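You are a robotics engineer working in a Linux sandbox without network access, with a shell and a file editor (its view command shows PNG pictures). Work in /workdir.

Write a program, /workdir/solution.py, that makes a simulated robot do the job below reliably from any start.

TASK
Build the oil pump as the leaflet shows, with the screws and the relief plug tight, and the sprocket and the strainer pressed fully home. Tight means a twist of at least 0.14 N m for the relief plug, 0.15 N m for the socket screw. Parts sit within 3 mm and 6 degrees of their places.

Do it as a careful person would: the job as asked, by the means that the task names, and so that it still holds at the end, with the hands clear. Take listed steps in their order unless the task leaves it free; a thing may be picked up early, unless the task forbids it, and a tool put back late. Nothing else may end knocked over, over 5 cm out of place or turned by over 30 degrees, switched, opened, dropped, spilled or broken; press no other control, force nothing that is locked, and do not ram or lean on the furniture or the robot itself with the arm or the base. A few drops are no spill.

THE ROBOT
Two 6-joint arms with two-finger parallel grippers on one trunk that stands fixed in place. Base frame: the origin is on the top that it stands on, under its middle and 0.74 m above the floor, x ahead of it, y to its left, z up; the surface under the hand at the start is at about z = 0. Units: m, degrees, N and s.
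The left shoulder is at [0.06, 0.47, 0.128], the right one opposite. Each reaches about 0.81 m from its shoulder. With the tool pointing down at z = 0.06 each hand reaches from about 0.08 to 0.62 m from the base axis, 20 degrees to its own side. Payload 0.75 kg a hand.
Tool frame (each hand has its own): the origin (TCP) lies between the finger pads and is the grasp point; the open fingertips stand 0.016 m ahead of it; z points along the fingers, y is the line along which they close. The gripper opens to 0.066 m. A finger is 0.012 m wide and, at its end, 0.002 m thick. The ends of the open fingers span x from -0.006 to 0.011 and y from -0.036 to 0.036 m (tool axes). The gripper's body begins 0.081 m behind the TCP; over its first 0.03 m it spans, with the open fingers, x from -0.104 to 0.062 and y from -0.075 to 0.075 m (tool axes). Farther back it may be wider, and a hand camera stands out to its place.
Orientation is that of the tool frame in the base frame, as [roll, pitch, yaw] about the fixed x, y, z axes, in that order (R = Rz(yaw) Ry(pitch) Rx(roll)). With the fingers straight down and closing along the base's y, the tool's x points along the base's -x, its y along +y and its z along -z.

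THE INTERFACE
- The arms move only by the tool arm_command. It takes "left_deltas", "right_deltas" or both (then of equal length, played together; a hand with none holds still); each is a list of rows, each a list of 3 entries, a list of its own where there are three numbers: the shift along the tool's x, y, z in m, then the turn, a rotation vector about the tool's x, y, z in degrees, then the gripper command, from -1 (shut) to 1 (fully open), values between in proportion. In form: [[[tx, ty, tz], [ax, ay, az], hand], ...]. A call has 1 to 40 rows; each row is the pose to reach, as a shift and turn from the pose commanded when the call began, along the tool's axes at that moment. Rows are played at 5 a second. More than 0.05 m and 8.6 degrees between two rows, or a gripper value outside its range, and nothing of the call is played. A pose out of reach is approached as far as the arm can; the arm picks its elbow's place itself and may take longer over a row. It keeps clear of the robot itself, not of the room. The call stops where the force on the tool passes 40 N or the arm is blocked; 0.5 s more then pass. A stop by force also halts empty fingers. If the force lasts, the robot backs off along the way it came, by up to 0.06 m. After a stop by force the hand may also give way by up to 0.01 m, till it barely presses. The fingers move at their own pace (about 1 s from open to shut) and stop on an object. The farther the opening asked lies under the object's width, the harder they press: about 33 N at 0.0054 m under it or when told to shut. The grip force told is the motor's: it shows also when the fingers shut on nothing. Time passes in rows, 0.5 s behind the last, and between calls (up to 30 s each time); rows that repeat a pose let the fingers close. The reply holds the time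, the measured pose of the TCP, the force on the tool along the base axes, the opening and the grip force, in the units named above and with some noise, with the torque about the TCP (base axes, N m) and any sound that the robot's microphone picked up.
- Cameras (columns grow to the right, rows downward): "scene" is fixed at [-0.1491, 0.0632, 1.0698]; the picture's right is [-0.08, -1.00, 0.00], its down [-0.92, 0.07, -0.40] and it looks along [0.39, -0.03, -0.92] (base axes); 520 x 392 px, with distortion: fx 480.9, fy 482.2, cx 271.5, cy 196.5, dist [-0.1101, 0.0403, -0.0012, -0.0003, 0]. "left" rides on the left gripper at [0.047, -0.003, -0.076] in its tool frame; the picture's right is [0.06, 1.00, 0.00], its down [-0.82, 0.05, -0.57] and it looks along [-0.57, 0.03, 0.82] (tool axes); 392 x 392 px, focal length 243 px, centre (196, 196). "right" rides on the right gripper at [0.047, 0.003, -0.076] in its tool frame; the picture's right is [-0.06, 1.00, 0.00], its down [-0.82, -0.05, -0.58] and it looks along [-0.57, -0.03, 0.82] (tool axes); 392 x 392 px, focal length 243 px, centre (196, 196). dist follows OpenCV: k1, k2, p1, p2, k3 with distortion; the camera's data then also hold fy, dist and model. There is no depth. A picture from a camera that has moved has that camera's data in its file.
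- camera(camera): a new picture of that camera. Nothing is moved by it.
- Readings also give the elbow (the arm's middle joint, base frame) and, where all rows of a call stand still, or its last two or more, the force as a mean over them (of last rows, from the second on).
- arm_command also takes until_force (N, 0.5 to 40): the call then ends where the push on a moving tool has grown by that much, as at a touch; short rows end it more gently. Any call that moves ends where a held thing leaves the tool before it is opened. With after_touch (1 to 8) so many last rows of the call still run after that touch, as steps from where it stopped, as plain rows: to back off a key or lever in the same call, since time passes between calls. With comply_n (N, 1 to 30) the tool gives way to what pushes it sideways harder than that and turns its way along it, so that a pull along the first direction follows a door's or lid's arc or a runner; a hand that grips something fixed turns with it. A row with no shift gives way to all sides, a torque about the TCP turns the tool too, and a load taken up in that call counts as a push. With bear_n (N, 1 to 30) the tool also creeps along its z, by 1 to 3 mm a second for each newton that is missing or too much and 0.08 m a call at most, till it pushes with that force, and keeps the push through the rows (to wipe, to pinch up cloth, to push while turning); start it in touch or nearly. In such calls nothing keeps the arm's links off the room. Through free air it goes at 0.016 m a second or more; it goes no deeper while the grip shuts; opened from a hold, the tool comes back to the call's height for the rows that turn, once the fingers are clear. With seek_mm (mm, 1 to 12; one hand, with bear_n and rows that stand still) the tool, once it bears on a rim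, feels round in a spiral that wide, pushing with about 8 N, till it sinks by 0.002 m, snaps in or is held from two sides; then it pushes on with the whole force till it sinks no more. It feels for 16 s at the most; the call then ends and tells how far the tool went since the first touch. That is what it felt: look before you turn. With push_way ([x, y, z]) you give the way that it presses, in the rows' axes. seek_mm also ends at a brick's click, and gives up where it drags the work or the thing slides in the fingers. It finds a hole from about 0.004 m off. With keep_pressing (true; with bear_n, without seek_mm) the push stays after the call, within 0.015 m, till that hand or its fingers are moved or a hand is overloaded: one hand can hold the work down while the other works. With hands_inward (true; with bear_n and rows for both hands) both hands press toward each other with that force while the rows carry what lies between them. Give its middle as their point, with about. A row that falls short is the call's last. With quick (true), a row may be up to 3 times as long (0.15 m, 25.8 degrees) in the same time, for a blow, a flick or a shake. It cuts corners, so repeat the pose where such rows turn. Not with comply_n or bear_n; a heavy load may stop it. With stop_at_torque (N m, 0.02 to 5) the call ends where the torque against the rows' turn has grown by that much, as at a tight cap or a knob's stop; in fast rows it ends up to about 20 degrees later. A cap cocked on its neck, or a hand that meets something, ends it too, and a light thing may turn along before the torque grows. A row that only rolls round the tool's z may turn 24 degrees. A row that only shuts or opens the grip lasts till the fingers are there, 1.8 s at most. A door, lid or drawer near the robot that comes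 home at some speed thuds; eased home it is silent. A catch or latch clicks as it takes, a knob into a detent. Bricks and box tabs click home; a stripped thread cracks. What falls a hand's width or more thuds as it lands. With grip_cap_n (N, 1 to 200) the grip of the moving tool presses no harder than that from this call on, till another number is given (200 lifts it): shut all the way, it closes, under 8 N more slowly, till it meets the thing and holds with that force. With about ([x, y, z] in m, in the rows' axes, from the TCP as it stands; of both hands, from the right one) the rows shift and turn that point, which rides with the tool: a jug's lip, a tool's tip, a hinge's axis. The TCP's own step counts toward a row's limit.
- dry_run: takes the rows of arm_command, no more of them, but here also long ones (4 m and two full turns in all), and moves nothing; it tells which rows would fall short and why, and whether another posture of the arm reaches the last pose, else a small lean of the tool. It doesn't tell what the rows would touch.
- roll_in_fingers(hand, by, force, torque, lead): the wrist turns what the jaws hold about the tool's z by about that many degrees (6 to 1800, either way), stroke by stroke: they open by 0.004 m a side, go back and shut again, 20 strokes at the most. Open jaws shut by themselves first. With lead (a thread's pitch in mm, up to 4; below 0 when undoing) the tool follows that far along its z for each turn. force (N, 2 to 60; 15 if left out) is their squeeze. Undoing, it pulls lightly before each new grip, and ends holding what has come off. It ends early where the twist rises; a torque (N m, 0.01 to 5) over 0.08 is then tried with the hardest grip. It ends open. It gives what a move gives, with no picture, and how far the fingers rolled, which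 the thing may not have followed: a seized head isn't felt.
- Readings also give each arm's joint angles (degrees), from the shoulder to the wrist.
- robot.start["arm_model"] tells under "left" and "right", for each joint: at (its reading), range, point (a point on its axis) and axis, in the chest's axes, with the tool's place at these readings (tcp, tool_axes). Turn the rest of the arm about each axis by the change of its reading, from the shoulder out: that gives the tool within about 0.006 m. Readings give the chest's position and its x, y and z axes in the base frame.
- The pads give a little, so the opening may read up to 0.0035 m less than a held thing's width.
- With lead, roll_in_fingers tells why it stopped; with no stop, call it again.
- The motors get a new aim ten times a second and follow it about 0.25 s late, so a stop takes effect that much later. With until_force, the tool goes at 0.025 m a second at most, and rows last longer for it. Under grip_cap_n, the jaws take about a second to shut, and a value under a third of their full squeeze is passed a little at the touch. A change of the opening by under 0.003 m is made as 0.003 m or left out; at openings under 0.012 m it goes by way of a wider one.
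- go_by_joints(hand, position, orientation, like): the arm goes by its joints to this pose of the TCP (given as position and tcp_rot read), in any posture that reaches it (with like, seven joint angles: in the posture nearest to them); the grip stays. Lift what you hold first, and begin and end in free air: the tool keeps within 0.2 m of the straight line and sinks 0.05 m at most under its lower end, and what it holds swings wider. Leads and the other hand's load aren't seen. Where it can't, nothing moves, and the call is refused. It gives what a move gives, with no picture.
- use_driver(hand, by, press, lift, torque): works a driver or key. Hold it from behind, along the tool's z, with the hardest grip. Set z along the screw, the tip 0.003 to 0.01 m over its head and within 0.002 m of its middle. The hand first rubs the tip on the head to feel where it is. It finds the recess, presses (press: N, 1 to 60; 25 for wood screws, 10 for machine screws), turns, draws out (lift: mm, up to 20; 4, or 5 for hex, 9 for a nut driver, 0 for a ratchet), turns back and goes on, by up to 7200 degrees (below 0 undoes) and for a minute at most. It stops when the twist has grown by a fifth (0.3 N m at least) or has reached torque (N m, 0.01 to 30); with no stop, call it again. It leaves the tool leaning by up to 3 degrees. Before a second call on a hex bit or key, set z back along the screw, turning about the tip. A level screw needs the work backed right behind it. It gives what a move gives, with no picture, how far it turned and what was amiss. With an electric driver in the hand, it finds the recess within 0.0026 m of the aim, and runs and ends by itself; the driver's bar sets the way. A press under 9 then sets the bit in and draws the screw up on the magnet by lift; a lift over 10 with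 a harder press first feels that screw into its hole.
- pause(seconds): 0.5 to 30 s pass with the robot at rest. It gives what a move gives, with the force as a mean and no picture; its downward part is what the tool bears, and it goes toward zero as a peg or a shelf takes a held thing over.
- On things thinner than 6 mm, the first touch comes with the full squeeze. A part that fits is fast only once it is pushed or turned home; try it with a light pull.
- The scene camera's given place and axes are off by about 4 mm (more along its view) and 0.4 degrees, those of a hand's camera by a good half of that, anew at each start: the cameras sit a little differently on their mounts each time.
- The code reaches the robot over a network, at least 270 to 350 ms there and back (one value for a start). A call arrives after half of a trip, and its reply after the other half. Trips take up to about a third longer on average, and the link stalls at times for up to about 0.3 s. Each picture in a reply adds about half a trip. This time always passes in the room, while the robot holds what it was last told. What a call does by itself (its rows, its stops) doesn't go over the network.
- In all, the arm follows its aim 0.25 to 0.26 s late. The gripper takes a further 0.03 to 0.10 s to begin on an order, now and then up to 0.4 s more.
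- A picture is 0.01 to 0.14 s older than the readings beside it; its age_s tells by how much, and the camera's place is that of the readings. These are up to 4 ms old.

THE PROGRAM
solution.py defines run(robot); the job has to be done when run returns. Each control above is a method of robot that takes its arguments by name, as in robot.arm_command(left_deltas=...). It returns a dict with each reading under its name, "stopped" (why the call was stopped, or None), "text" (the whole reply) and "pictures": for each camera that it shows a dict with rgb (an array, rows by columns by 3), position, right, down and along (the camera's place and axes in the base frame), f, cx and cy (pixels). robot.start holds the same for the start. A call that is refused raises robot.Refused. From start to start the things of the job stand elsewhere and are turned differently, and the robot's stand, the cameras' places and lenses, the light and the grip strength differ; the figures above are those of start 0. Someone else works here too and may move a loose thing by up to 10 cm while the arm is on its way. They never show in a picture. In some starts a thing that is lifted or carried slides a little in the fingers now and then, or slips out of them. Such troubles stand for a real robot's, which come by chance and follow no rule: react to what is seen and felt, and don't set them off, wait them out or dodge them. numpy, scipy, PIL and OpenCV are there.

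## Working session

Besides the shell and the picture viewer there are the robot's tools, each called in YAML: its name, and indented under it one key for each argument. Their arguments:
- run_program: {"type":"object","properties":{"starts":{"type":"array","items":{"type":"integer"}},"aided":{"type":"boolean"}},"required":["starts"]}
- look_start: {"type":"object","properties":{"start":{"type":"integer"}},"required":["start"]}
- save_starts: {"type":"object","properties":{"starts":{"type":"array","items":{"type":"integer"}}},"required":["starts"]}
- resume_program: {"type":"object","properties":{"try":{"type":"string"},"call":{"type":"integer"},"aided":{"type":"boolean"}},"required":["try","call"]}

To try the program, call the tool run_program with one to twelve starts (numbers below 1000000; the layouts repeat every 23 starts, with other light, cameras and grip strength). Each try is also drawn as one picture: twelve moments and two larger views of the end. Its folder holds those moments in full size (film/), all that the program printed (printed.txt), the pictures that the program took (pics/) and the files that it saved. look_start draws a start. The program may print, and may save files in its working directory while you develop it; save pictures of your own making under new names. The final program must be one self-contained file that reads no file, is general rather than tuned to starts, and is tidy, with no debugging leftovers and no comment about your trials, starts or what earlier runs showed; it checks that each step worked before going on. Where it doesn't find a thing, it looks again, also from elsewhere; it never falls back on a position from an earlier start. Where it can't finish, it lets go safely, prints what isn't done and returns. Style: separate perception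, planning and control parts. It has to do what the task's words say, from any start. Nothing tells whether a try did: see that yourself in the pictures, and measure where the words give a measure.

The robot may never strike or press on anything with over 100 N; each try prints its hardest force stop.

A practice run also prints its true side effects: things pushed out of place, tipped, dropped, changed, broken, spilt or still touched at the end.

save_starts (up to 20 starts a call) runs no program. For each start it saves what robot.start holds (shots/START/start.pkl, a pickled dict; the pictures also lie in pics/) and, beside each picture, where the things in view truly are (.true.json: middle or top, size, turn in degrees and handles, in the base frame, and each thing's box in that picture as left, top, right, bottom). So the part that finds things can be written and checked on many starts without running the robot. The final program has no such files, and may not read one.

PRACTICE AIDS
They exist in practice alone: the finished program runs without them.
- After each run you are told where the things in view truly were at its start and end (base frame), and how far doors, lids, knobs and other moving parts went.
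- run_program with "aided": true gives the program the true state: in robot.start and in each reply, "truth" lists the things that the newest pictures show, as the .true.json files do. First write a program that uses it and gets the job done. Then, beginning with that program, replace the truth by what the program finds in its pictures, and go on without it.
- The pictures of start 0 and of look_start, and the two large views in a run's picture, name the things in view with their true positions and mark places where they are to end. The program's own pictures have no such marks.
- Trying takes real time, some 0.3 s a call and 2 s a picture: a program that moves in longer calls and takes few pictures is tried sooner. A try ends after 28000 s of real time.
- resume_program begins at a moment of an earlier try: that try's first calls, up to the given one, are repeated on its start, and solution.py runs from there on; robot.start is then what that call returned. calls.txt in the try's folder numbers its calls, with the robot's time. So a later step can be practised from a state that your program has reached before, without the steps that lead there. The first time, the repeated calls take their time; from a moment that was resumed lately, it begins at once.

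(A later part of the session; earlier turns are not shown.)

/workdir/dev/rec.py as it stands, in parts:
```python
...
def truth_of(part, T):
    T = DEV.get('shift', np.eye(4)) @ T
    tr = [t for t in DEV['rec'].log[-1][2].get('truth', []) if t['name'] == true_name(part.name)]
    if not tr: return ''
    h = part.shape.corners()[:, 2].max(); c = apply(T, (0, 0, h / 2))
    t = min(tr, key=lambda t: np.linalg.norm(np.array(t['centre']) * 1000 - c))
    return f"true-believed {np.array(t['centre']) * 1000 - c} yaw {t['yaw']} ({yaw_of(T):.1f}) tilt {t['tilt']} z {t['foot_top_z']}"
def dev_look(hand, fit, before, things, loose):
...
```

```bash
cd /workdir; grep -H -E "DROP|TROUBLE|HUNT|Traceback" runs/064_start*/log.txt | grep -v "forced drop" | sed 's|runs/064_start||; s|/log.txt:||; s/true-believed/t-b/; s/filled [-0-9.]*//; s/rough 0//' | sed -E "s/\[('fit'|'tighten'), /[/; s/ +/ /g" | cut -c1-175
```

```text
116 187 354 DROP dowel 2 0.43 hand [289. 150. 142.] t-b [ -39.3 87.86 -138.27] yaw -74.0 (-10.2) tilt 90 z [-0.001, 0.009] body [255. 95.]
116 198 372 HUNT dowel 2 score 1.24 at [250.43 240.63 3.99] tilt 90.0 t-b [ 0.06 -0.52 -0.33] yaw -74.0 (16.8) tilt 90 z [-0.001, 0.009]
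116 227 441 HUNT dowel 2 score 1.25 at [136.8 189.31 12.12] tilt 0.01 t-b [ 0.93 0.27 -0.48] yaw 74.0 (-0.3) tilt 0 z [0.0, 0.024]
116 411 824 DROP cover 0.39 hand [318. 328. 141.] t-b [ 26.05 96.52 -118.63] yaw -88.0 (4.9) tilt 8 z [0.0, 0.043] body [255. 95.]
116 422 863 HUNT cover score 0.53 at [391.9 294.08 25.21] tilt 8.62 t-b [-47.68 133.73 -3.52] yaw -88.0 (13.3) tilt 8 z [0.0, 0.043]
116 430 904 HUNT cover score 0.49 at [411.34 242.71 13.43] tilt 0.03 t-b [-66.86 185.17 8.36] yaw -88.0 (-165.0) tilt 8 z [0.0, 0.043]
116 436 929 HUNT cover score 0.49 at [414.13 232.03 13.42] tilt 0.03 t-b [-69.6 195.87 8.39] yaw -88.0 (-165.0) tilt 8 z [0.0, 0.043]
116 451 1033 HUNT cover score 1.15 at [342.53 429.28 21.74] tilt 8.17 t-b [ 1.06 -1.7 -0.28] yaw -88.0 (2.4) tilt 8 z [0.0, 0.043]
116 522 1193 DROP screw 1 0.48 hand [258. -29. 127.] t-b [ -18.86 -31.72 -112.78] yaw -53.0 (56.9) tilt 0 z [0.0, 0.028] body [255. 95.]
116 534 1219 HUNT screw 1 score 1.21 at [240.9 -58.99 13.94] tilt 0.04 t-b [0. 0.06 0.14] yaw -53.0 (-0.3) tilt 0 z [0.0, 0.028]
117 270 510 DROP relief spring 0.58 hand [244. -9. 104.] t-b [ -5.31 -48.66 -98.35] yaw 107.0 (74.9) tilt 90 z [-0.002, 0.015] body [255. 95.]
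117 281 530 HUNT relief spring score 1.12 at [239.57 -60.14 6.07] tilt 90.0 t-b [0.13 0.28 0.13] yaw 107.0 (-163.0) tilt 90 z [-0.002, 0.015]
117 310 607 HUNT relief spring score 1.0 at [ -29.72 -130.91 10.74] tilt 0.01 t-b [ 1.1 -0.75 0.13] yaw 178.0 (7.5) tilt 180 z [0.0, 0.021]
117 611 1194 DROP screw 3 0.42 hand [226. -5. 122.] t-b [ -0.02 54.54 -58.16] yaw -125.0 (48.8) tilt 0 z [0.05, 0.078] body [255. 95.]
117 624 1222 HUNT screw 3 score 0.9 at [253.66 -65.55 5.84] tilt 81.01 t-b [ 0.02 1.63 -0.61] yaw -58.0 (35.1) tilt 81 z [-0.005, 0.016]
117 653 1298 HUNT screw 3 score 1.16 at [136.64 188. 14.14] tilt 0.03 t-b [ 1.15 -0.39 -0.32] yaw -91.0 (0.2) tilt 0 z [0.0, 0.028]
117 698 1381 DROP screw 4 0.35 hand [262. -71. 129.] t-b [ 21.24 -77.18 -109.35] yaw -27.0 (19.8) tilt 81 z [0.009, 0.032] body [255. 95.]
117 710 1417 HUNT screw 4 score 0.98 at [ 284.21 -150.75 20.89] tilt 80.99 t-b [-0.93 0.7 -0.54] yaw -27.0 (53.6) tilt 81 z [0.009, 0.032]
117 743 1494 HUNT screw 4 score 0.92 at [ 120.25 -248.4 5.49] tilt 80.99 t-b [ 1.62 3.07 -0.28] yaw 92.0 (151.7) tilt 81 z [-0.005, 0.016]
117 778 1567 HUNT screw 4 score 1.15 at [ -30.73 -132.86 12.29] tilt 0.03 t-b [2.09 0.21 1.59] yaw 13.0 (0.3) tilt 0 z [0.0, 0.028]
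122 167 296 TROUBLE the left arm was stopped: stopped in row 3 (left hand): the force on the tool passed its limit at 40 N (the readings are from after the stop); the commande
122 238 429 DROP relief piston 0.52 hand [231. -36. 111.] t-b [ 21.91 -83.55 -88.76] yaw 120.0 (104.8) tilt 90 z [0.015, 0.029] body [255. 95.]
122 251 462 HUNT relief piston score 1.08 at [ 250.4 -122.25 22.29] tilt 90.0 t-b [-0.37 0.62 -0.07] yaw 120.0 (30.0) tilt 90 z [0.015, 0.029]
122 282 534 HUNT relief piston score 1.1 at [ 57.47 -117.81 6.89] tilt 89.99 t-b [1.53 0.94 0.2 ] yaw 121.0 (31.9) tilt 90 z [-0.003, 0.017]
122 312 612 HUNT relief piston score 1.26 at [ 61.74 -119.04 10.66] tilt 0.02 t-b [1.27 0.2 0.44] yaw -96.0 (-0.4) tilt 0 z [0.0, 0.022]
122 491 954 DROP screw 1 0.34 hand [234. -66. 119.] t-b [ 6.52 -38.45 -101.34] yaw -90.0 (28.5) tilt 0 z [0.004, 0.032] body [255. 95.]
122 504 984 HUNT screw 1 score 0.77 at [221.15 -75.34 6.03] tilt 81.0 t-b [ 0.58 1.51 -0.86] yaw 62.0 (155.1) tilt 81 z [-0.005, 0.016]
122 533 1066 HUNT screw 1 score 0.92 at [ 61.59 119.97 5.4 ] tilt 80.99 t-b [ 0.89 -0.81 -0.47] yaw 60.0 (151.0) tilt 81 z [-0.005, 0.016]
122 563 1142 HUNT screw 1 score 1.19 at [135.07 188.54 14.07] tilt 0.03 t-b [ 0.97 0.09 -0.14] yaw -105.0 (-0.4) tilt 0 z [0.0, 0.028]
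1221142 2283 DROP strainer 0.82 hand [255. 174. 142.] t-b [ 53.41 67.45 -124.78] yaw 118.0 (-14.8) tilt 76 z [-0.026, 0.061] body [255. 95.]
1221152 2308 HUNT strainer score 0.89 at [302.58 241.55 17.62] tilt 76.04 t-b [ 0.13 -1.84 -0.62] yaw 118.0 (16.7) tilt 76 z [-0.026, 0.061]
1221179 2384 HUNT strainer score 1.28 at [ 59.69 117.01 40.22] tilt 0.07 t-b [ 0.79 0.16 -0.28] yaw 96.0 (-0.2) tilt 0 z [0.0, 0.08]
123 107 204 DROP idler gear 0.65 hand [187. 87. 143.] t-b [ -50.28 107.44 -131.28] yaw 73.0 (59.8) tilt 180 z [0.0, 0.024] body [205. 45.]
123 124 247 HUNT idler gear score 1.38 at [133.72 196.22 11.16] tilt 0.01 t-b [0.1 0.18 0.82] yaw 73.0 (-6.8) tilt 180 z [0.0, 0.024]
123 505 991 DROP screw 3 0.83 hand [ 129. -177. 91.] t-b [ 61.55 -13.49 -72.99] yaw -90.0 (-126.7) tilt 0 z [0.004, 0.032] body [205. 45.]
123 516 1017 HUNT screw 3 score 0.89 at [ 75.16 -173.1 5.34] tilt 81.0 t-b [ 1.15 0.73 -0.34] yaw 78.0 (134.0) tilt 81 z [-0.005, 0.016]
123 544 1092 HUNT screw 3 score 0.88 at [ 60.53 -118.37 5.8 ] tilt 80.98 t-b [ 1. 1.06 -0.83] yaw 151.0 (-152.0) tilt 81 z [-0.005, 0.016]
123 572 1167 HUNT screw 3 score 1.19 at [ 61.11 -118.58 14.18] tilt 0.04 t-b [ 0.41 0.28 -0.2 ] yaw 15.0 (0.2) tilt 0 z [0.0, 0.028]
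123 949 1950 TROUBLE the right arm finds no free way ['insert', 'travel', 'route']
123 955 1958 DROP shaft seal 0.27 hand [ 11. -244. 81.] t-b [ 2.15 -0.96 -76.48] yaw -66.0 (1.1) tilt 0 z [0.0, 0.009] body [205. 45.]
123 966 1982 HUNT shaft seal score 1.12 at [ 6.86 -243.36 4.43] tilt 0.0 t-b [1.16 1.27 0.53] yaw -66.0 (-1.4) tilt 0 z [0.0, 0.009]
123 975 2001 TROUBLE the right arm finds no free way ['insert', 'travel', 'route']
124 47 100 DROP idler pin 0.79 hand [254. 78. 91.] t-b [ 33.42 69.67 -20.19] yaw -96.0 (-0.1) tilt 0 z [0.052, 0.089] body [255. 95.]
124 58 125 HUNT idler pin score 0.98 at [293.25 149.56 69.74] tilt 0.03 t-b [-0.16 0.51 1.18] yaw -96.0 (0.3) tilt 0 z [0.052, 0.089]
124 149 278 DROP idler gear 0.47 hand [328. 271. 161.] t-b [-119.91 160.36 -141.91] yaw -125.0 (-32.6) tilt 90 z [-0.004, 0.041] body [255. 95.]
124 163 316 HUNT idler gear score 0.29 at [389.5 161.09 12.02] tilt 0.01 t-b [-175.26 271.31 7.01] yaw -125.0 (-7.0) tilt 90 z [-0.004, 0.041]
124 174 352 HUNT idler gear score 0.95 at [214.89 433.73 17.18] tilt 90.08 t-b [ 1.14 -0.17 1.51] yaw -125.0 (-34.4) tilt 90 z [-0.004, 0.041]
124 206 429 HUNT idler gear score 0.79 at [135.18 188.05 17.2 ] tilt 90.04 t-b [0.23 3.03 0.52] yaw 90.0 (-179.3) tilt 90 z [-0.008, 0.044]
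124 998 2102 DROP strainer 0.32 hand [233. 298. 155.] t-b [ 151.35 198.31 -115.48] yaw 59.0 (-10.1) tilt 180 z [0.0, 0.08] body [255. 95.]
1241008 2135 HUNT strainer score 0.39 at [375.01 167.34 40.37] tilt 0.05 t-b [ 15.24 330.17 -0.36] yaw 59.0 (0.4) tilt 180 z [0.0, 0.08]
1241014 2159 HUNT strainer score 0.32 at [371.87 202.44 39.86] tilt 0.06 t-b [ 18.61 295.09 0.13] yaw 59.0 (0.4) tilt 180 z [0.0, 0.08]
1241022 2192 HUNT strainer score 0.4 at [352.63 285.03 43.61] tilt 0.09 t-b [ 38.39 212.63 -3.69] yaw 59.0 (0.5) tilt 180 z [0.0, 0.08]
1241029 2217 HUNT strainer score 0.18 at [196.17 325.05 32.2 ] tilt 76.0 t-b [195.13 173.64 7.53] yaw 59.0 (-92.0) tilt 180 z [0.0, 0.08]
1241037 2245 HUNT strainer score 0.42 at [373.71 187.18 40.2 ] tilt 0.08 t-b [ 16.67 310.34 -0.2 ] yaw 59.0 (0.3) tilt 180 z [0.0, 0.08]
1241043 2266 HUNT strainer score 0.44 at [366.53 268.69 39.75] tilt 0.04 t-b [ 24.39 228.88 0.2 ] yaw 59.0 (0.3) tilt 180 z [0.0, 0.08]
1241052 2304 HUNT strainer score 0.16 at [173.69 347.91 43.7 ] tilt 0.06 t-b [217.75 150.94 -4.01] yaw 59.0 (0.4) tilt 180 z [0.0, 0.08]
1241058 2331 HUNT strainer score 0.25 at [215.53 205.99 56.05] tilt 3.74 t-b [174.95 292.59 -16.24] yaw 59.0 (4.8) tilt 180 z [0.0, 0.08]
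1241068 2375 HUNT strainer score 0.32 at [246.44 56.21 100.76] tilt 0.03 t-b [143. 442.18 -60.85] yaw 59.0 (0.4) tilt 180 z [0.0, 0.08]
1241074 2400 HUNT strainer score 0.36 at [249.73 114.38 148.87] tilt 1.18 t-b [ 140.04 384.01 -108.97] yaw 59.0 (0.7) tilt 180 z [0.0, 0.08]
1241082 2434 HUNT strainer score 1.17 at [392.11 499.18 39.76] tilt 179.89 t-b [ 0.34 -1.77 0.11] yaw 59.0 (175.5) tilt 180 z [0.0, 0.08]
1241082 2434 TROUBLE the strainer can't be taken ['fetch', 'plan']
1241092 2474 HUNT strainer score 1.18 at [392.25 499.27 39.41] tilt 179.9 t-b [ 0.19 -1.87 0.45] yaw 59.0 (133.2) tilt 180 z [0.0, 0.08]
1241092 2474 TROUBLE the strainer can't be taken ['fetch', 'plan']
1241102 2518 HUNT strainer score 0.97 at [392.18 499.43 39.53] tilt 179.96 t-b [ 0.26 -2.02 0.33] yaw 59.0 (-113.5) tilt 180 z [0.0, 0.08]
1241102 2518 TROUBLE the strainer can't be taken ['fetch', 'plan']
125 116 225 DROP idler gear 0.66 hand [313. 173. 149.] t-b [ 65.14 -23.35 -136.57] yaw -113.0 (-80.2) tilt 0 z [0.0, 0.024] body [255. 95.]
125 127 250 HUNT idler gear score 1.31 at [375.97 144.4 11.53] tilt 0.02 t-b [-0.12 -0.45 0.45] yaw -113.0 (7.1) tilt 0 z [0.0, 0.024]
125 392 780 DROP cover 0.61 hand [236. 203. 137.] t-b [ 71.69 77.17 -107.96] yaw -95.0 (-1.5) tilt 0 z [0.015, 0.042] body [255. 95.]
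125 403 816 HUNT cover score 1.25 at [306.35 274.9 28.71] tilt 0.15 t-b [-0.14 -0.73 0.07] yaw -95.0 (-4.8) tilt 0 z [0.015, 0.042]
125 952 1981 DROP sprocket 0.65 hand [ 392. -174. 167.] t-b [ -4.95 -41.65 -158.04] yaw -37.0 (71.9) tilt 0 z [0.0, 0.018] body [255. 95.]
125 963 2006 HUNT sprocket score 0.9 at [ 384.11 -222.98 7.89] tilt 0.06 t-b [-0.33 0.9 1.45] yaw -37.0 (2.9) tilt 0 z [0.0, 0.018]
127 102 206 DROP idler gear 0.81 hand [254. 75. 133.] t-b [ 99.18 117.17 -114.22] yaw 94.0 (-100.7) tilt 90 z [-0.008, 0.046] body [255. 95.]
127 113 235 HUNT idler gear score 0.83 at [351.57 197.64 17.25] tilt 89.99 t-b [-0.26 2.23 1.93] yaw 94.0 (-177.1) tilt 90 z [-0.008, 0.046]
127 141 312 HUNT idler gear score 0.68 at [ 59.67 117.25 18.41] tilt 79.22 t-b [-0.52 0.19 0.22] yaw 58.0 (76.9) tilt 90 z [-0.008, 0.046]
127 148 337 TROUBLE the fingers have missed the idler gear ['fetch', 'pick', 'close_on']
127 159 365 HUNT idler gear score 0.74 at [ 58.28 117.96 17.2 ] tilt 89.96 t-b [ 0.87 -0.53 1.43] yaw 71.0 (83.1) tilt 90 z [-0.008, 0.046]
127 167 385 TROUBLE the fingers have missed the idler gear ['fetch', 'pick', 'close_on']
127 178 411 HUNT idler gear score 0.75 at [ 57.39 116.42 17.43] tilt 89.97 t-b [-0.24 0.02 1.19] yaw 172.0 (88.9) tilt 90 z [0.0, 0.038]
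127 185 432 TROUBLE the fingers have missed the idler gear ['fetch', 'pick', 'close_on']
128 73 147 DROP drive gear 0.67 hand [253. 109. 154.] t-b [ 48.92 155.64 -133.08] yaw -86.0 (-120.3) tilt 85 z [-0.001, 0.044] body [255. 95.]
128 83 171 HUNT drive gear score 0.72 at [298.09 260.21 21.03] tilt 83.48 t-b [-0.67 0.99 -0.26] yaw -86.0 (78.3) tilt 85 z [-0.001, 0.044]
128 111 244 HUNT drive gear score 0.44 at [ 55.69 196.68 16.94] tilt 89.99 t-b [-9.35 35.84 1.78] yaw 140.0 (-103.1) tilt 90 z [0.0, 0.038]
128 117 265 HUNT drive gear score 0.1 at [ 75.76 180.35 17.03] tilt 90.0 t-b [-29.45 52.15 1.71] yaw 140.0 (87.8) tilt 90 z [0.0, 0.038]
128 125 296 HUNT drive gear score 0.99 at [ 45.21 232.81 17.13] tilt 90.07 t-b [ 1.18 -0.28 1.58] yaw 140.0 (140.4) tilt 90 z [0.0, 0.038]
128 217 397 HUNT drive gear score 1.11 at [ 60.44 119.22 45.39] tilt 0.21 t-b [1.78 1.31 0.37] yaw 30.0 (-10.8) tilt 0 z [0.0, 0.092]
128 379 706 DROP relief piston 0.79 hand [255. 19. 100.] t-b [-41.97 -68.64 -92.5 ] yaw 86.0 (105.1) tilt 90 z [-0.003, 0.017] body [255. 95.]
128 391 738 HUNT relief piston score 1.2 at [208.13 -54.36 6.54] tilt 90.02 t-b [-0.13 0.68 0.33] yaw 86.0 (176.4) tilt 90 z [-0.003, 0.017]
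128 417 819 HUNT relief piston score 1.07 at [ 56.86 112.59 6.34] tilt 89.99 t-b [ 1.37 -0.08 0.42] yaw -120.0 (150.9) tilt 90 z [-0.002, 0.016]
128 446 897 HUNT relief piston score 1.22 at [134.32 189.75 10.74] tilt 0.06 t-b [ 0.01 -0.34 0.02] yaw 149.0 (0.1) tilt 0 z [0.0, 0.022]
128 483 970 DROP relief spring 0.69 hand [255. 19. 166.] t-b [ 10.78 -47.4 -160.02] yaw 104.0 (75.2) tilt 90 z [-0.002, 0.015] body [255. 95.]
128 497 1003 HUNT relief spring score 0.88 at [260.8 -33.32 6.1 ] tilt 90.0 t-b [ 0.23 1.56 -0.23] yaw 104.0 (-165.2) tilt 90 z [-0.002, 0.015]
128 524 1064 HUNT relief spring score 1.1 at [ 58.97 -179.05 6. ] tilt 89.99 t-b [ 1.86 1.57 -0.13] yaw 90.0 (-1.9) tilt 90 z [-0.002, 0.015]
128 553 1137 HUNT relief spring score 1.2 at [ 59.06 -117.32 10.44] tilt 0.0 t-b [1.86 0.84 0.41] yaw -26.0 (0.1) tilt 0 z [0.0, 0.021]
129 156 284 DROP dowel 1 0.57 hand [230. 167. 85.] t-b [ -1.61 85.68 -81.05] yaw 9.0 (62.4) tilt 90 z [-0.001, 0.009] body [255. 95.]
129 167 306 HUNT dowel 1 score 0.97 at [228.23 247.51 4.02] tilt 90.0 t-b [-0.06 -0.29 -0.2 ] yaw 9.0 (99.8) tilt 90 z [-0.001, 0.009]
129 195 368 HUNT dowel 1 score 1.28 at [136.24 187.77 3.93] tilt 90.0 t-b [ 0.69 -0.18 -0.09] yaw 90.0 (-179.3) tilt 90 z [-0.001, 0.009]
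129 224 439 HUNT dowel 1 score 1.28 at [134.99 188.68 12.31] tilt 0.02 t-b [ 0.95 -0.08 -0.46] yaw -10.0 (0.2) tilt 180 z [0.0, 0.024]
129 510 985 DROP screw 2 0.35 hand [194. -55. 114.] t-b [ 4.65 -49.97 -93.53] yaw -80.0 (-29.8) tilt 79 z [0.01, 0.031] body [255. 95.]
129 521 1008 HUNT screw 2 score 0.96 at [ 197.05 -111.57 20.55] tilt 80.99 t-b [ 0.69 0.93 -0.43] yaw -80.0 (-167.4) tilt 79 z [0.01, 0.031]
129 551 1084 HUNT screw 2 score 1.07 at [ 59.73 -119.16 13.74] tilt 0.02 t-b [0.98 0.06 0.35] yaw 107.0 (0.2) tilt 0 z [0.0, 0.028]
1291013 2016 DROP sprocket 0.4 hand [ 300. -305. 138.] t-b [ 19.54 15.6 -128.92] yaw -74.0 (7.1) tilt 0 z [0.0, 0.018] body [255. 95.]
1291024 2040 HUNT sprocket score 1.0 at [ 318.12 -296.72 8.79] tilt 0.06 t-b [-0.12 1.59 0.53] yaw -74.0 (5.9) tilt 0 z [0.0, 0.018]
130 137 253 DROP dowel 1 0.86 hand [173. 61. 89.] t-b [-13.38 139.38 -85.3 ] yaw -50.0 (90.2) tilt 90 z [-0.002, 0.01] body [205. 45.]
130 148 277 HUNT dowel 1 score 0.31 at [148.5 146.06 19.71] tilt 0.04 t-b [ 21.75 42.64 -16.03] yaw -50.0 (0.3) tilt 90 z [-0.002, 0.01]
130 156 298 HUNT dowel 1 score 1.02 at [170.61 189.91 3.87] tilt 90.0 t-b [-0.11 -1.34 -0.23] yaw -50.0 (42.5) tilt 90 z [-0.002, 0.01]
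130 184 366 HUNT dowel 1 score 1.19 at [ 61.8 179.08 3.81] tilt 90.0 t-b [ 0.64 0.01 -0.35] yaw 90.0 (0.3) tilt 90 z [-0.002, 0.01]
130 210 431 HUNT dowel 1 score 1.24 at [ 60.7 119.01 11.87] tilt 0.0 t-b [ 0.43 0.1 -0.31] yaw -64.0 (0.3) tilt 180 z [0.0, 0.024]
130 348 705 DROP relief spring 0.85 hand [206. -34. 99.] t-b [-32.25 -90.4 -86.86] yaw -28.0 (60.2) tilt 36 z [-0.002, 0.026] body [205. 45.]
130 360 730 HUNT relief spring score 0.8 at [ 182.62 -137.33 10.52] tilt 16.88 t-b [0.29 1.85 1.72] yaw -28.0 (-9.3) tilt 36 z [-0.002, 0.026]
130 387 796 HUNT relief spring score 1.18 at [ 55.79 121.87 10.65] tilt 0.0 t-b [ 1.37 0.26 -0.1 ] yaw 23.0 (0.3) tilt 0 z [0.0, 0.021]
130 423 873 TROUBLE the right arm was stopped: stopped in row 15 (right hand): the held thing left the tool; the commanded pose is now the measured one ['insert', 'travel', 'f
130 437 915 HUNT relief plug score 0.81 at [ 192.27 -127.26 9.67] tilt 0.02 t-b [-0.31 -1.27 1.57] yaw -170.0 (-16.0) tilt 47 z [-0.006, 0.029]
130 641 1328 TROUBLE the relief plug has borne only 0.00 N m ['tighten']
130 745 1519 TROUBLE the fingers don't get hold of the relief plug ['run', 'take_head']
130 825 1655 TROUBLE the fingers don't get hold of the relief plug ['run', 'take_head']
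130 909 1797 TROUBLE the fingers don't get hold of the relief plug ['run', 'take_head']
131 379 727 DROP screw 1 0.74 hand [276. 25. 122.] t-b [ -34.77 -129.25 -104.22] yaw -90.0 (100.9) tilt 0 z [0.004, 0.032] body [255. 95.]
131 390 747 HUNT screw 1 score 0.78 at [360.18 -98.7 5.7 ] tilt 80.99 t-b [-0.02 -0.34 -0.25] yaw 174.0 (82.2) tilt 81 z [-0.006, 0.017]
131 423 832 HUNT screw 1 score 1.16 at [136.58 189.77 13.62] tilt 0.02 t-b [ 0.64 -0.27 -0.19] yaw 132.0 (-0.4) tilt 0 z [0.0, 0.028]
131 504 977 DROP screw 3 0.39 hand [221. -33. 117.] t-b [ 43.71 4.52 -107.88] yaw -170.0 (42.0) tilt 105 z [-0.003, 0.021] body [255. 95.]
131 515 997 HUNT screw 3 score 0.5 at [259.93 -43.71 8.94] tilt 69.38 t-b [1.86 2.01 0.29] yaw -170.0 (91.9) tilt 105 z [-0.003, 0.021]
131 521 1012 HUNT screw 3 score 0.26 at [272.85 117.33 74.49] tilt 0.02 t-b [ 6.83 9.26 -10.76] yaw 167.0 (-0.4) tilt 0 z [0.05, 0.078]
131 529 1030 HUNT screw 3 score 0.6 at [228.04 5.72 13.98] tilt 81.0 t-b [ 33.41 -47.62 -4.92] yaw -170.0 (109.8) tilt 105 z [-0.003, 0.021]
131 529 1030 TROUBLE the screw 3 can't be taken ['fetch', 'plan']
131 540 1058 HUNT screw 3 score 0.29 at [ 265.05 -156.47 20.52] tilt 81.0 t-b [-26.51 2.84 -1.94] yaw -90.0 (-149.8) tilt 0 z [0.004, 0.032]
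131 549 1082 HUNT screw 3 score 0.61 at [261.52 -49.78 13.97] tilt 179.98 t-b [ 0.3 8.1 -4.72] yaw -170.0 (-174.0) tilt 105 z [-0.003, 0.021]
131 549 1082 TROUBLE the screw 3 can't be taken ['fetch', 'plan']
131 559 1108 HUNT screw 3 score 0.37 at [295.05 -22.22 22.17] tilt 180.0 t-b [-33.4 -19.2 -13. ] yaw -170.0 (-163.0) tilt 105 z [-0.003, 0.021]
131 567 1133 HUNT screw 3 score 0.27 at [ 204.22 -155.45 28.5 ] tilt 0.01 t-b [34.31 1.43 -9.95] yaw -90.0 (3.4) tilt 0 z [0.004, 0.032]
131 573 1146 HUNT screw 3 score 0.59 at [260.37 -53.78 14.01] tilt 0.03 t-b [ 1.48 12.1 -4.75] yaw -170.0 (-4.1) tilt 105 z [-0.003, 0.021]
131 584 1174 TROUBLE the fingers have missed the screw 3 ['fetch', 'pick', 'close_on']
132 215 438 DROP relief piston 0.76 hand [256. 19. 99.] t-b [ -37.71 -146.58 -76.63] yaw -13.0 (120.0) tilt 90 z [0.012, 0.032] body [255. 95.]
132 227 465 HUNT relief piston score 1.04 at [ 216.47 -127.58 21.73] tilt 90.0 t-b [-0.54 1.79 0.33] yaw -13.0 (79.7) tilt 90 z [0.012, 0.032]
132 252 531 HUNT relief piston score 1.18 at [ 59.55 118.96 6.63] tilt 89.99 t-b [ 1.45 -0.35 0.22] yaw 60.0 (149.7) tilt 90 z [-0.003, 0.017]
132 281 610 HUNT relief piston score 1.14 at [136.06 188.51 11.13] tilt 0.0 t-b [ 0.67 0.39 -0.32] yaw -127.0 (2.9) tilt 0 z [0.0, 0.022]
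132 319 687 DROP relief spring 0.63 hand [261. -16. 167.] t-b [ -2.81 -101.57 -145.56] yaw 6.0 (69.3) tilt 90 z [0.014, 0.029] body [255. 95.]
132 330 717 HUNT relief spring score 1.14 at [ 256.13 -116.64 21.17] tilt 90.0 t-b [-0.25 1. -0.12] yaw 6.0 (96.6) tilt 90 z [0.014, 0.029]
132 330 717 TROUBLE the relief spring can't be taken ['fetch', 'plan']
132 343 757 HUNT relief spring score 1.13 at [ 256.02 -116.53 21.09] tilt 90.0 t-b [-0.14 0.89 -0.04] yaw 6.0 (97.7) tilt 90 z [0.014, 0.029]
132 343 757 TROUBLE the relief spring can't be taken ['fetch', 'plan']
132 356 796 HUNT relief spring score 0.1 at [306.33 90.52 13.9 ] tilt 90.0 t-b [ -51.23 -205.97 7.01] yaw 6.0 (-88.3) tilt 90 z [0.014, 0.029]
132 374 850 HUNT relief spring score 0.1 at [279.74 124.67 60.86] tilt 0.0 t-b [ -24.78 -240.19 -39.98] yaw 6.0 (-0.2) tilt 90 z [0.014, 0.029]
132 385 886 HUNT relief spring score 1.02 at [ 255.87 -116.15 22.22] tilt 88.32 t-b [ 0.01 0.52 -1.17] yaw 6.0 (-69.5) tilt 90 z [0.014, 0.029]
132 414 962 HUNT relief spring score 1.16 at [ 59.64 -118.85 6.19] tilt 90.0 t-b [ 1.26 0.46 -0.16] yaw -59.0 (-147.7) tilt 90 z [-0.001, 0.013]
132 443 1039 HUNT relief spring score 1.23 at [ 60.68 -117.25 10.58] tilt 0.0 t-b [ 1.2 -0.13 0.45] yaw 108.0 (-0.2) tilt 0 z [0.0, 0.021]
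132 567 1278 DROP cover 0.41 hand [291. 312. 124.] t-b [ 17.65 114.72 -102.25] yaw -86.0 (0.1) tilt 8 z [0.0, 0.043] body [255. 95.]
132 578 1318 HUNT cover score 0.49 at [398.39 279.65 13.49] tilt 0.02 t-b [-93. 150.25 8.29] yaw -86.0 (17.5) tilt 8 z [0.0, 0.043]
132 584 1346 HUNT cover score 1.08 at [304.01 431.87 21.53] tilt 8.21 t-b [ 0.79 -2.32 0.11] yaw -86.0 (3.4) tilt 8 z [0.0, 0.043]
```

```bash
cd /workdir; ls; cat dev/build.sh; wc -l src/*
```

```text
__pycache__
dev
old
pics
runs
shots
solution.py
src
start0
tmp
#!/bin/bash
# build.sh -> final program (without #DEV lines); build.sh a b -> src + dev/rec.py + dev/a.py + dev/b.py
cd /workdir
if [ -n "$1" ]; then cat src/*.py dev/rec.py > solution.py; for f in "$@"; do cat dev/$f.py >> solution.py; done
else cat src/*.py | grep -v '#DEV$' > solution.py; fi
python -m py_compile solution.py && wc -l solution.py
    16 src/00_head.py
   139 src/10_geom.py
   181 src/20_shape.py
   174 src/30_things.py
    81 src/35_parts.py
    88 src/40_view.py
   234 src/45_fit.py
    60 src/55_bench.py
   175 src/56_search.py
    45 src/57_overview.py
   262 src/58_planner.py
    76 src/60_chain.py
    63 src/62_calibration.py
   271 src/65_arm.py
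    50 src/67_eye.py
   448 src/80_hand.py
   233 src/90_job.py
  2596 total
```

```bash
cd /workdir; cat src/90_job*
```

```text
# ---------------------------------------------------------------------------------------------------------
# The job
# ---------------------------------------------------------------------------------------------------------

class Job:
    TRIES = 8

    def __init__(self, robot):
        self.robot, self.bench = robot, Bench()
        self.overview = Overview(robot, self.bench)
        self.hands = [Hand(robot, side, self.bench) for side in ("left", "right")]
        self.bench.trunk = Thing("robot", trunk_shape([hand.arm.chain.points[1] for hand in self.hands]))
        self.active, self.retrying = None, False

    def steps(self):
        """The steps in the leaflet's order: (what it does, how, with what)."""
        steps = [("find the things on the bench", self.survey)]
        steps += [(f"find the {hand.side} hand's place", self.get_bearings, hand) for hand in self.hands]
        for _, alike in itertools.groupby(self.bench.parts, lambda part: part.lead):
            alike = list(alike)
            steps += [(f"fit the {part.name}", self.fit, part) for part in alike]
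            steps += [(f"tighten the {part.name}", self.tighten, part) for part in alike if part.lead]
        return steps

    def do(self):
        """Does the steps; gives those that are not done."""
        steps = self.steps()
        while steps and self.persist(*steps[0][1:]):
            dev_step(self, steps[0][0], len(self.steps()) - len(steps))  #DEV
            steps.pop(0)
        self.persist(self.clear_hands)
        return [step[0] for step in steps]

    def persist(self, step, *things):
        """Tries a step till it works, each time from the state that the last try has left."""
        for attempt in range(self.TRIES):
            self.retrying = attempt > 0
            try:
                if attempt and self.active:
                    self.active.back_off()
                if self.active and self.active.held and (attempt > 1 or self.active.plan.turn is None):
                    self.active.put_down()
                step(*things)
                return True
            except (Trouble, self.robot.Refused) as trouble:
                print(f"trouble: {trouble}")
                dev_trouble(self, trouble)  #DEV
        return False

    def rest_pose(self, hand):
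        return hand.planner.beside_shoulder(215, -20, 240)

    def use(self, hand):
        """Gives the bench to one hand."""
        if self.active not in (None, hand):
            self.active.travel(self.rest_pose(self.active))
        self.active = hand

    def clear_hands(self):
        if self.active:
            self.active.back_off()
            if self.active.held:
                self.active.put_down()
        self.use(None)

    def survey(self):
        """Finds the things on the bench with the fixed camera, moving the arms out of its view."""
        for hand in self.hands:
            hand.arm.relax()
        for radius, bearing in ((215, -20), (340, 0), (215, -20)):
            for hand in self.hands:
                hand.arm.follow([hand.arm.chain.reach(hand.planner.beside_shoulder(radius, bearing, 240))])
            self.overview.shoot()
            if bearing < 0 and (share := self.overview.find_fixtures()) > 0.5:
                break
        if share < 0.3:
            raise Trouble("the pump body, a tray or the leaflet doesn't show")
        for part in self.bench.loose():
            part.pose = next((T for share, T in self.overview.places_of(part) if share > 0.45), None)
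        dev_survey(self)  #DEV

    def get_bearings(self, hand):
        """Lets a hand find its camera's place on it, its own place over the bench, and its tray."""
        arm, bench, inward = hand.arm, self.bench, -np.sign(hand.arm.chain.points[1][1])
        self.use(hand)
        for ahead in (175, 150, 200):
            arm.follow([arm.chain.reach(pose((ahead, -300 * inward, 200), pointing_down(0, -20)))])
            if hand.eye.learn_mount(25) and hand.eye.learn_mount(66):
                break
        else:
            raise Trouble(f"the {hand.side} hand's camera doesn't show its fingers")
        body, tray, fixes = apply(bench.body.pose, (0, 0, 40)), bench.trays[hand.side], 0
        for yaw, distance in ((50, 270), (95, 200), (20, 240), (70, 220)):
            if fixes < 2 and hand.go_to_see(body, distance, yaw=yaw * inward):
                fixes += hand.look()[1] is not None
        if fixes < 2:
            raise Trouble(f"the {hand.side} hand's camera doesn't show the pump body")
        for yaw, distance in ((10, 260), (50, 230), (30, 280), (75, 250)):
            if fixes < 4 and hand.go_to_see((body + tray.pose[:3, 3]) / 2, distance, yaw=yaw * inward):
                fit = hand.look(tray)[1]
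                if fit and fit.share(tray) > 0.4:
                    tray.pose, tray.information = fit.pose_of(tray), np.linalg.inv(fit.covariance_of(tray))
                    fixes += 1
        if fixes < 3:
            raise Trouble(f"the {hand.side} hand's camera doesn't show its tray")
        tray.information = None
        bench.seat_parts()
        dev_survey(self)  #DEV

    def places_to_look(self, part):
        """Where it was, where the fixed camera suspects it, and then wherever it is likeliest to be still."""
        if part.pose is not None:
            yield apply(part.pose, part.middle)
        if part.where == LOOSE:
            self.use(None)
            self.overview.shoot(afresh=True)
            yield from [T[:3, 3] for share, T in self.overview.places_of(part)[:3] if share > 0.28]
            part.sweep.note_seen(*self.overview.unhidden())
        for _ in range(30):
            yield part.sweep.next_place()

    def find(self, part):
        """Looks from place to place, at first for an upright part if it should be one; each try goes on from the last."""
        part.sweep = part.sweep or Sweep(self.bench, part)
        for place in self.places_to_look(part):
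            hand = self.hands[int(place[1] < self.bench.body.pose[1, 3] - 80)]
            if np.linalg.norm(hand.planner.outward_to(place)) < 110:
                continue
            self.use(hand)
            try:
                if hand.go_to_see(place, 215, next(part.sweep.turns)):
                    view = hand.look()[0]
                    part.sweep.note_seen(view, hand.eye.camera()[0], place, Sweep.REACH)
                    if (hand.hunt if part.where == LOST else hand.scan)(part, view, place):
                        return
            except Trouble as trouble:
                print(f"trouble: {trouble}")
                dev_trouble(self, trouble)  #DEV
                hand.back_off()
        part.sweep.dead_ends.clear()
        if part.where == LOOSE:
            part.where, part.sweep = LOST, None
        raise Trouble(f"the {part.name} is nowhere to be seen")

    def plan(self, part):
        """The best plan for a part, and the hand for it."""
        for way in (Planner.fitting, Planner.rescue)[int(tilt_of(part.pose) > 3):]:
            plans = [way(hand.planner, part) for hand in self.hands]
            if np.isfinite(min(plans).cost):
                return min(plans), self.hands[plans.index(min(plans))]
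        if part.sweep:
            part.sweep.dead_ends.append(apply(part.pose, part.middle))
        part.where, part.pose = (LOST, part.pose) if part.seat or part.where == ASTRAY else (LOOSE, None)
        raise Trouble(f"the {part.name} can't be taken")

    def fetch(self, part):
        """Takes a part with the hand that fits it best; one that lies badly is first set down better."""
        missing = part.pose is None
        for _ in range(6):
            if missing or part.where == LOST:
                self.find(part)
            plan, hand = self.plan(part)
            log(part.name, hand.side, "cost", plan.cost, "tool", to_angles((part.pose @ plan.hold)[:3, :3]), "turn", plan.turn, "tilt", plan.tilt)  #DEV
            self.use(hand)
            try:
                missing = not hand.pick(part, plan)
            except Trouble:
                part.failed_holds.append((hand.side, plan.hold))
                if part.where == ASTRAY or (part.where == SEATED and len(part.failed_holds) > 1):
                    part.where = LOST
                raise
            if hand.held and plan.turn is not None:
                return
            if hand.held:
                hand.put_down()
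        raise Trouble(f"the {part.name} can't be taken")

    def fit(self, part):
        """Puts a part in its place and makes sure that it is home."""
        if part.where not in (HELD, PLACED):
            self.fetch(part)
        if part.where == HELD:
            self.active.insert()
        rise = self.active.measure(part)
        if part.snaps and self.active.arm.has_heard("snap"):
            return
        if rise is None and not (part.lead or part.sinks):
            rise = self.active.measure_from_round_about(part)
        if not (self.check_thread(part, rise) if part.lead else part.sinks or rise is not None):
            part.where = LOST
            raise Trouble(f"the {part.name} isn't in its place")
        if part.push or (not part.lead and rise is not None and abs(rise) >= 2.5):
            self.press_home(part, rise)

    def check_thread(self, part, rise):
        """Rights a threaded part till it shows upright in its place; tells whether it is there at all."""
        felt = []
        while (rise is None or part.pose[2, 3] + rise > part.let_go + 3) and len(felt) < (4 if any(felt) else 2):
            self.use(self.hands[0])
            felt.append(Turner(self.active, part, 15).straighten(crosswise=len(felt) % 2))
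            rise = self.active.measure(part)
        if rise is not None and rise > 3:
            part.pose = shifted(part.pose, UP * rise)
        return rise is not None or any(felt)

    def press_home(self, part, rise):
        self.use(self.hands[0])
        left = self.active.press_home(part, rise)
        log("OVER", part.name, left)  #DEV
        if left < -3 and not part.sinks:
            part.where = LOST
            raise Trouble(f"the {part.name} isn't in its place")
        if left > part.leeway and not self.active.arm.has_heard("snap"):
            if left > (12 if part.push else 4):
                part.where = STUCK
                part.pose = shifted(part.pose, UP * (part.pressed_at[1] + left - part.height - part.home))
            raise Trouble(f"the {part.name} stays {left:.1f} mm over its place")

    def tighten(self, part):
        self.use(self.hands[0])
        if self.retrying:
            Turner(self.active, part).hover()
            self.check_thread(part, self.active.measure(part))
        twist = Turner(self.active, part).run()
        log("TWIST", part.name, twist)  #DEV
        if twist < part.tight + 0.045:
            raise Trouble(f"the {part.name} has borne only {twist:.2f} N m")
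        print(f"The {part.name} is tightened with {twist:.2f} N m.")


def run(robot):
    left = Job(robot).do()
    print("Not done: " + "; ".join(left) if left else "The oil pump is built.")
```

```bash
cd /workdir; dev/build.sh; python dev/lint.py 2>&1 | tail -8; awk 'length>126' solution.py | head; grep -n "DEV\|dev_\|log(" solution.py | head; cp solution.py tmp/solution_065.py
```

```text
2558 solution.py
attributes never read set()
globals used once []
survey ok after 5 calls [249.  98.]
981:    red, green, blue = np.moveaxis(np.log(view.smooth + 12), 2, 0)
```

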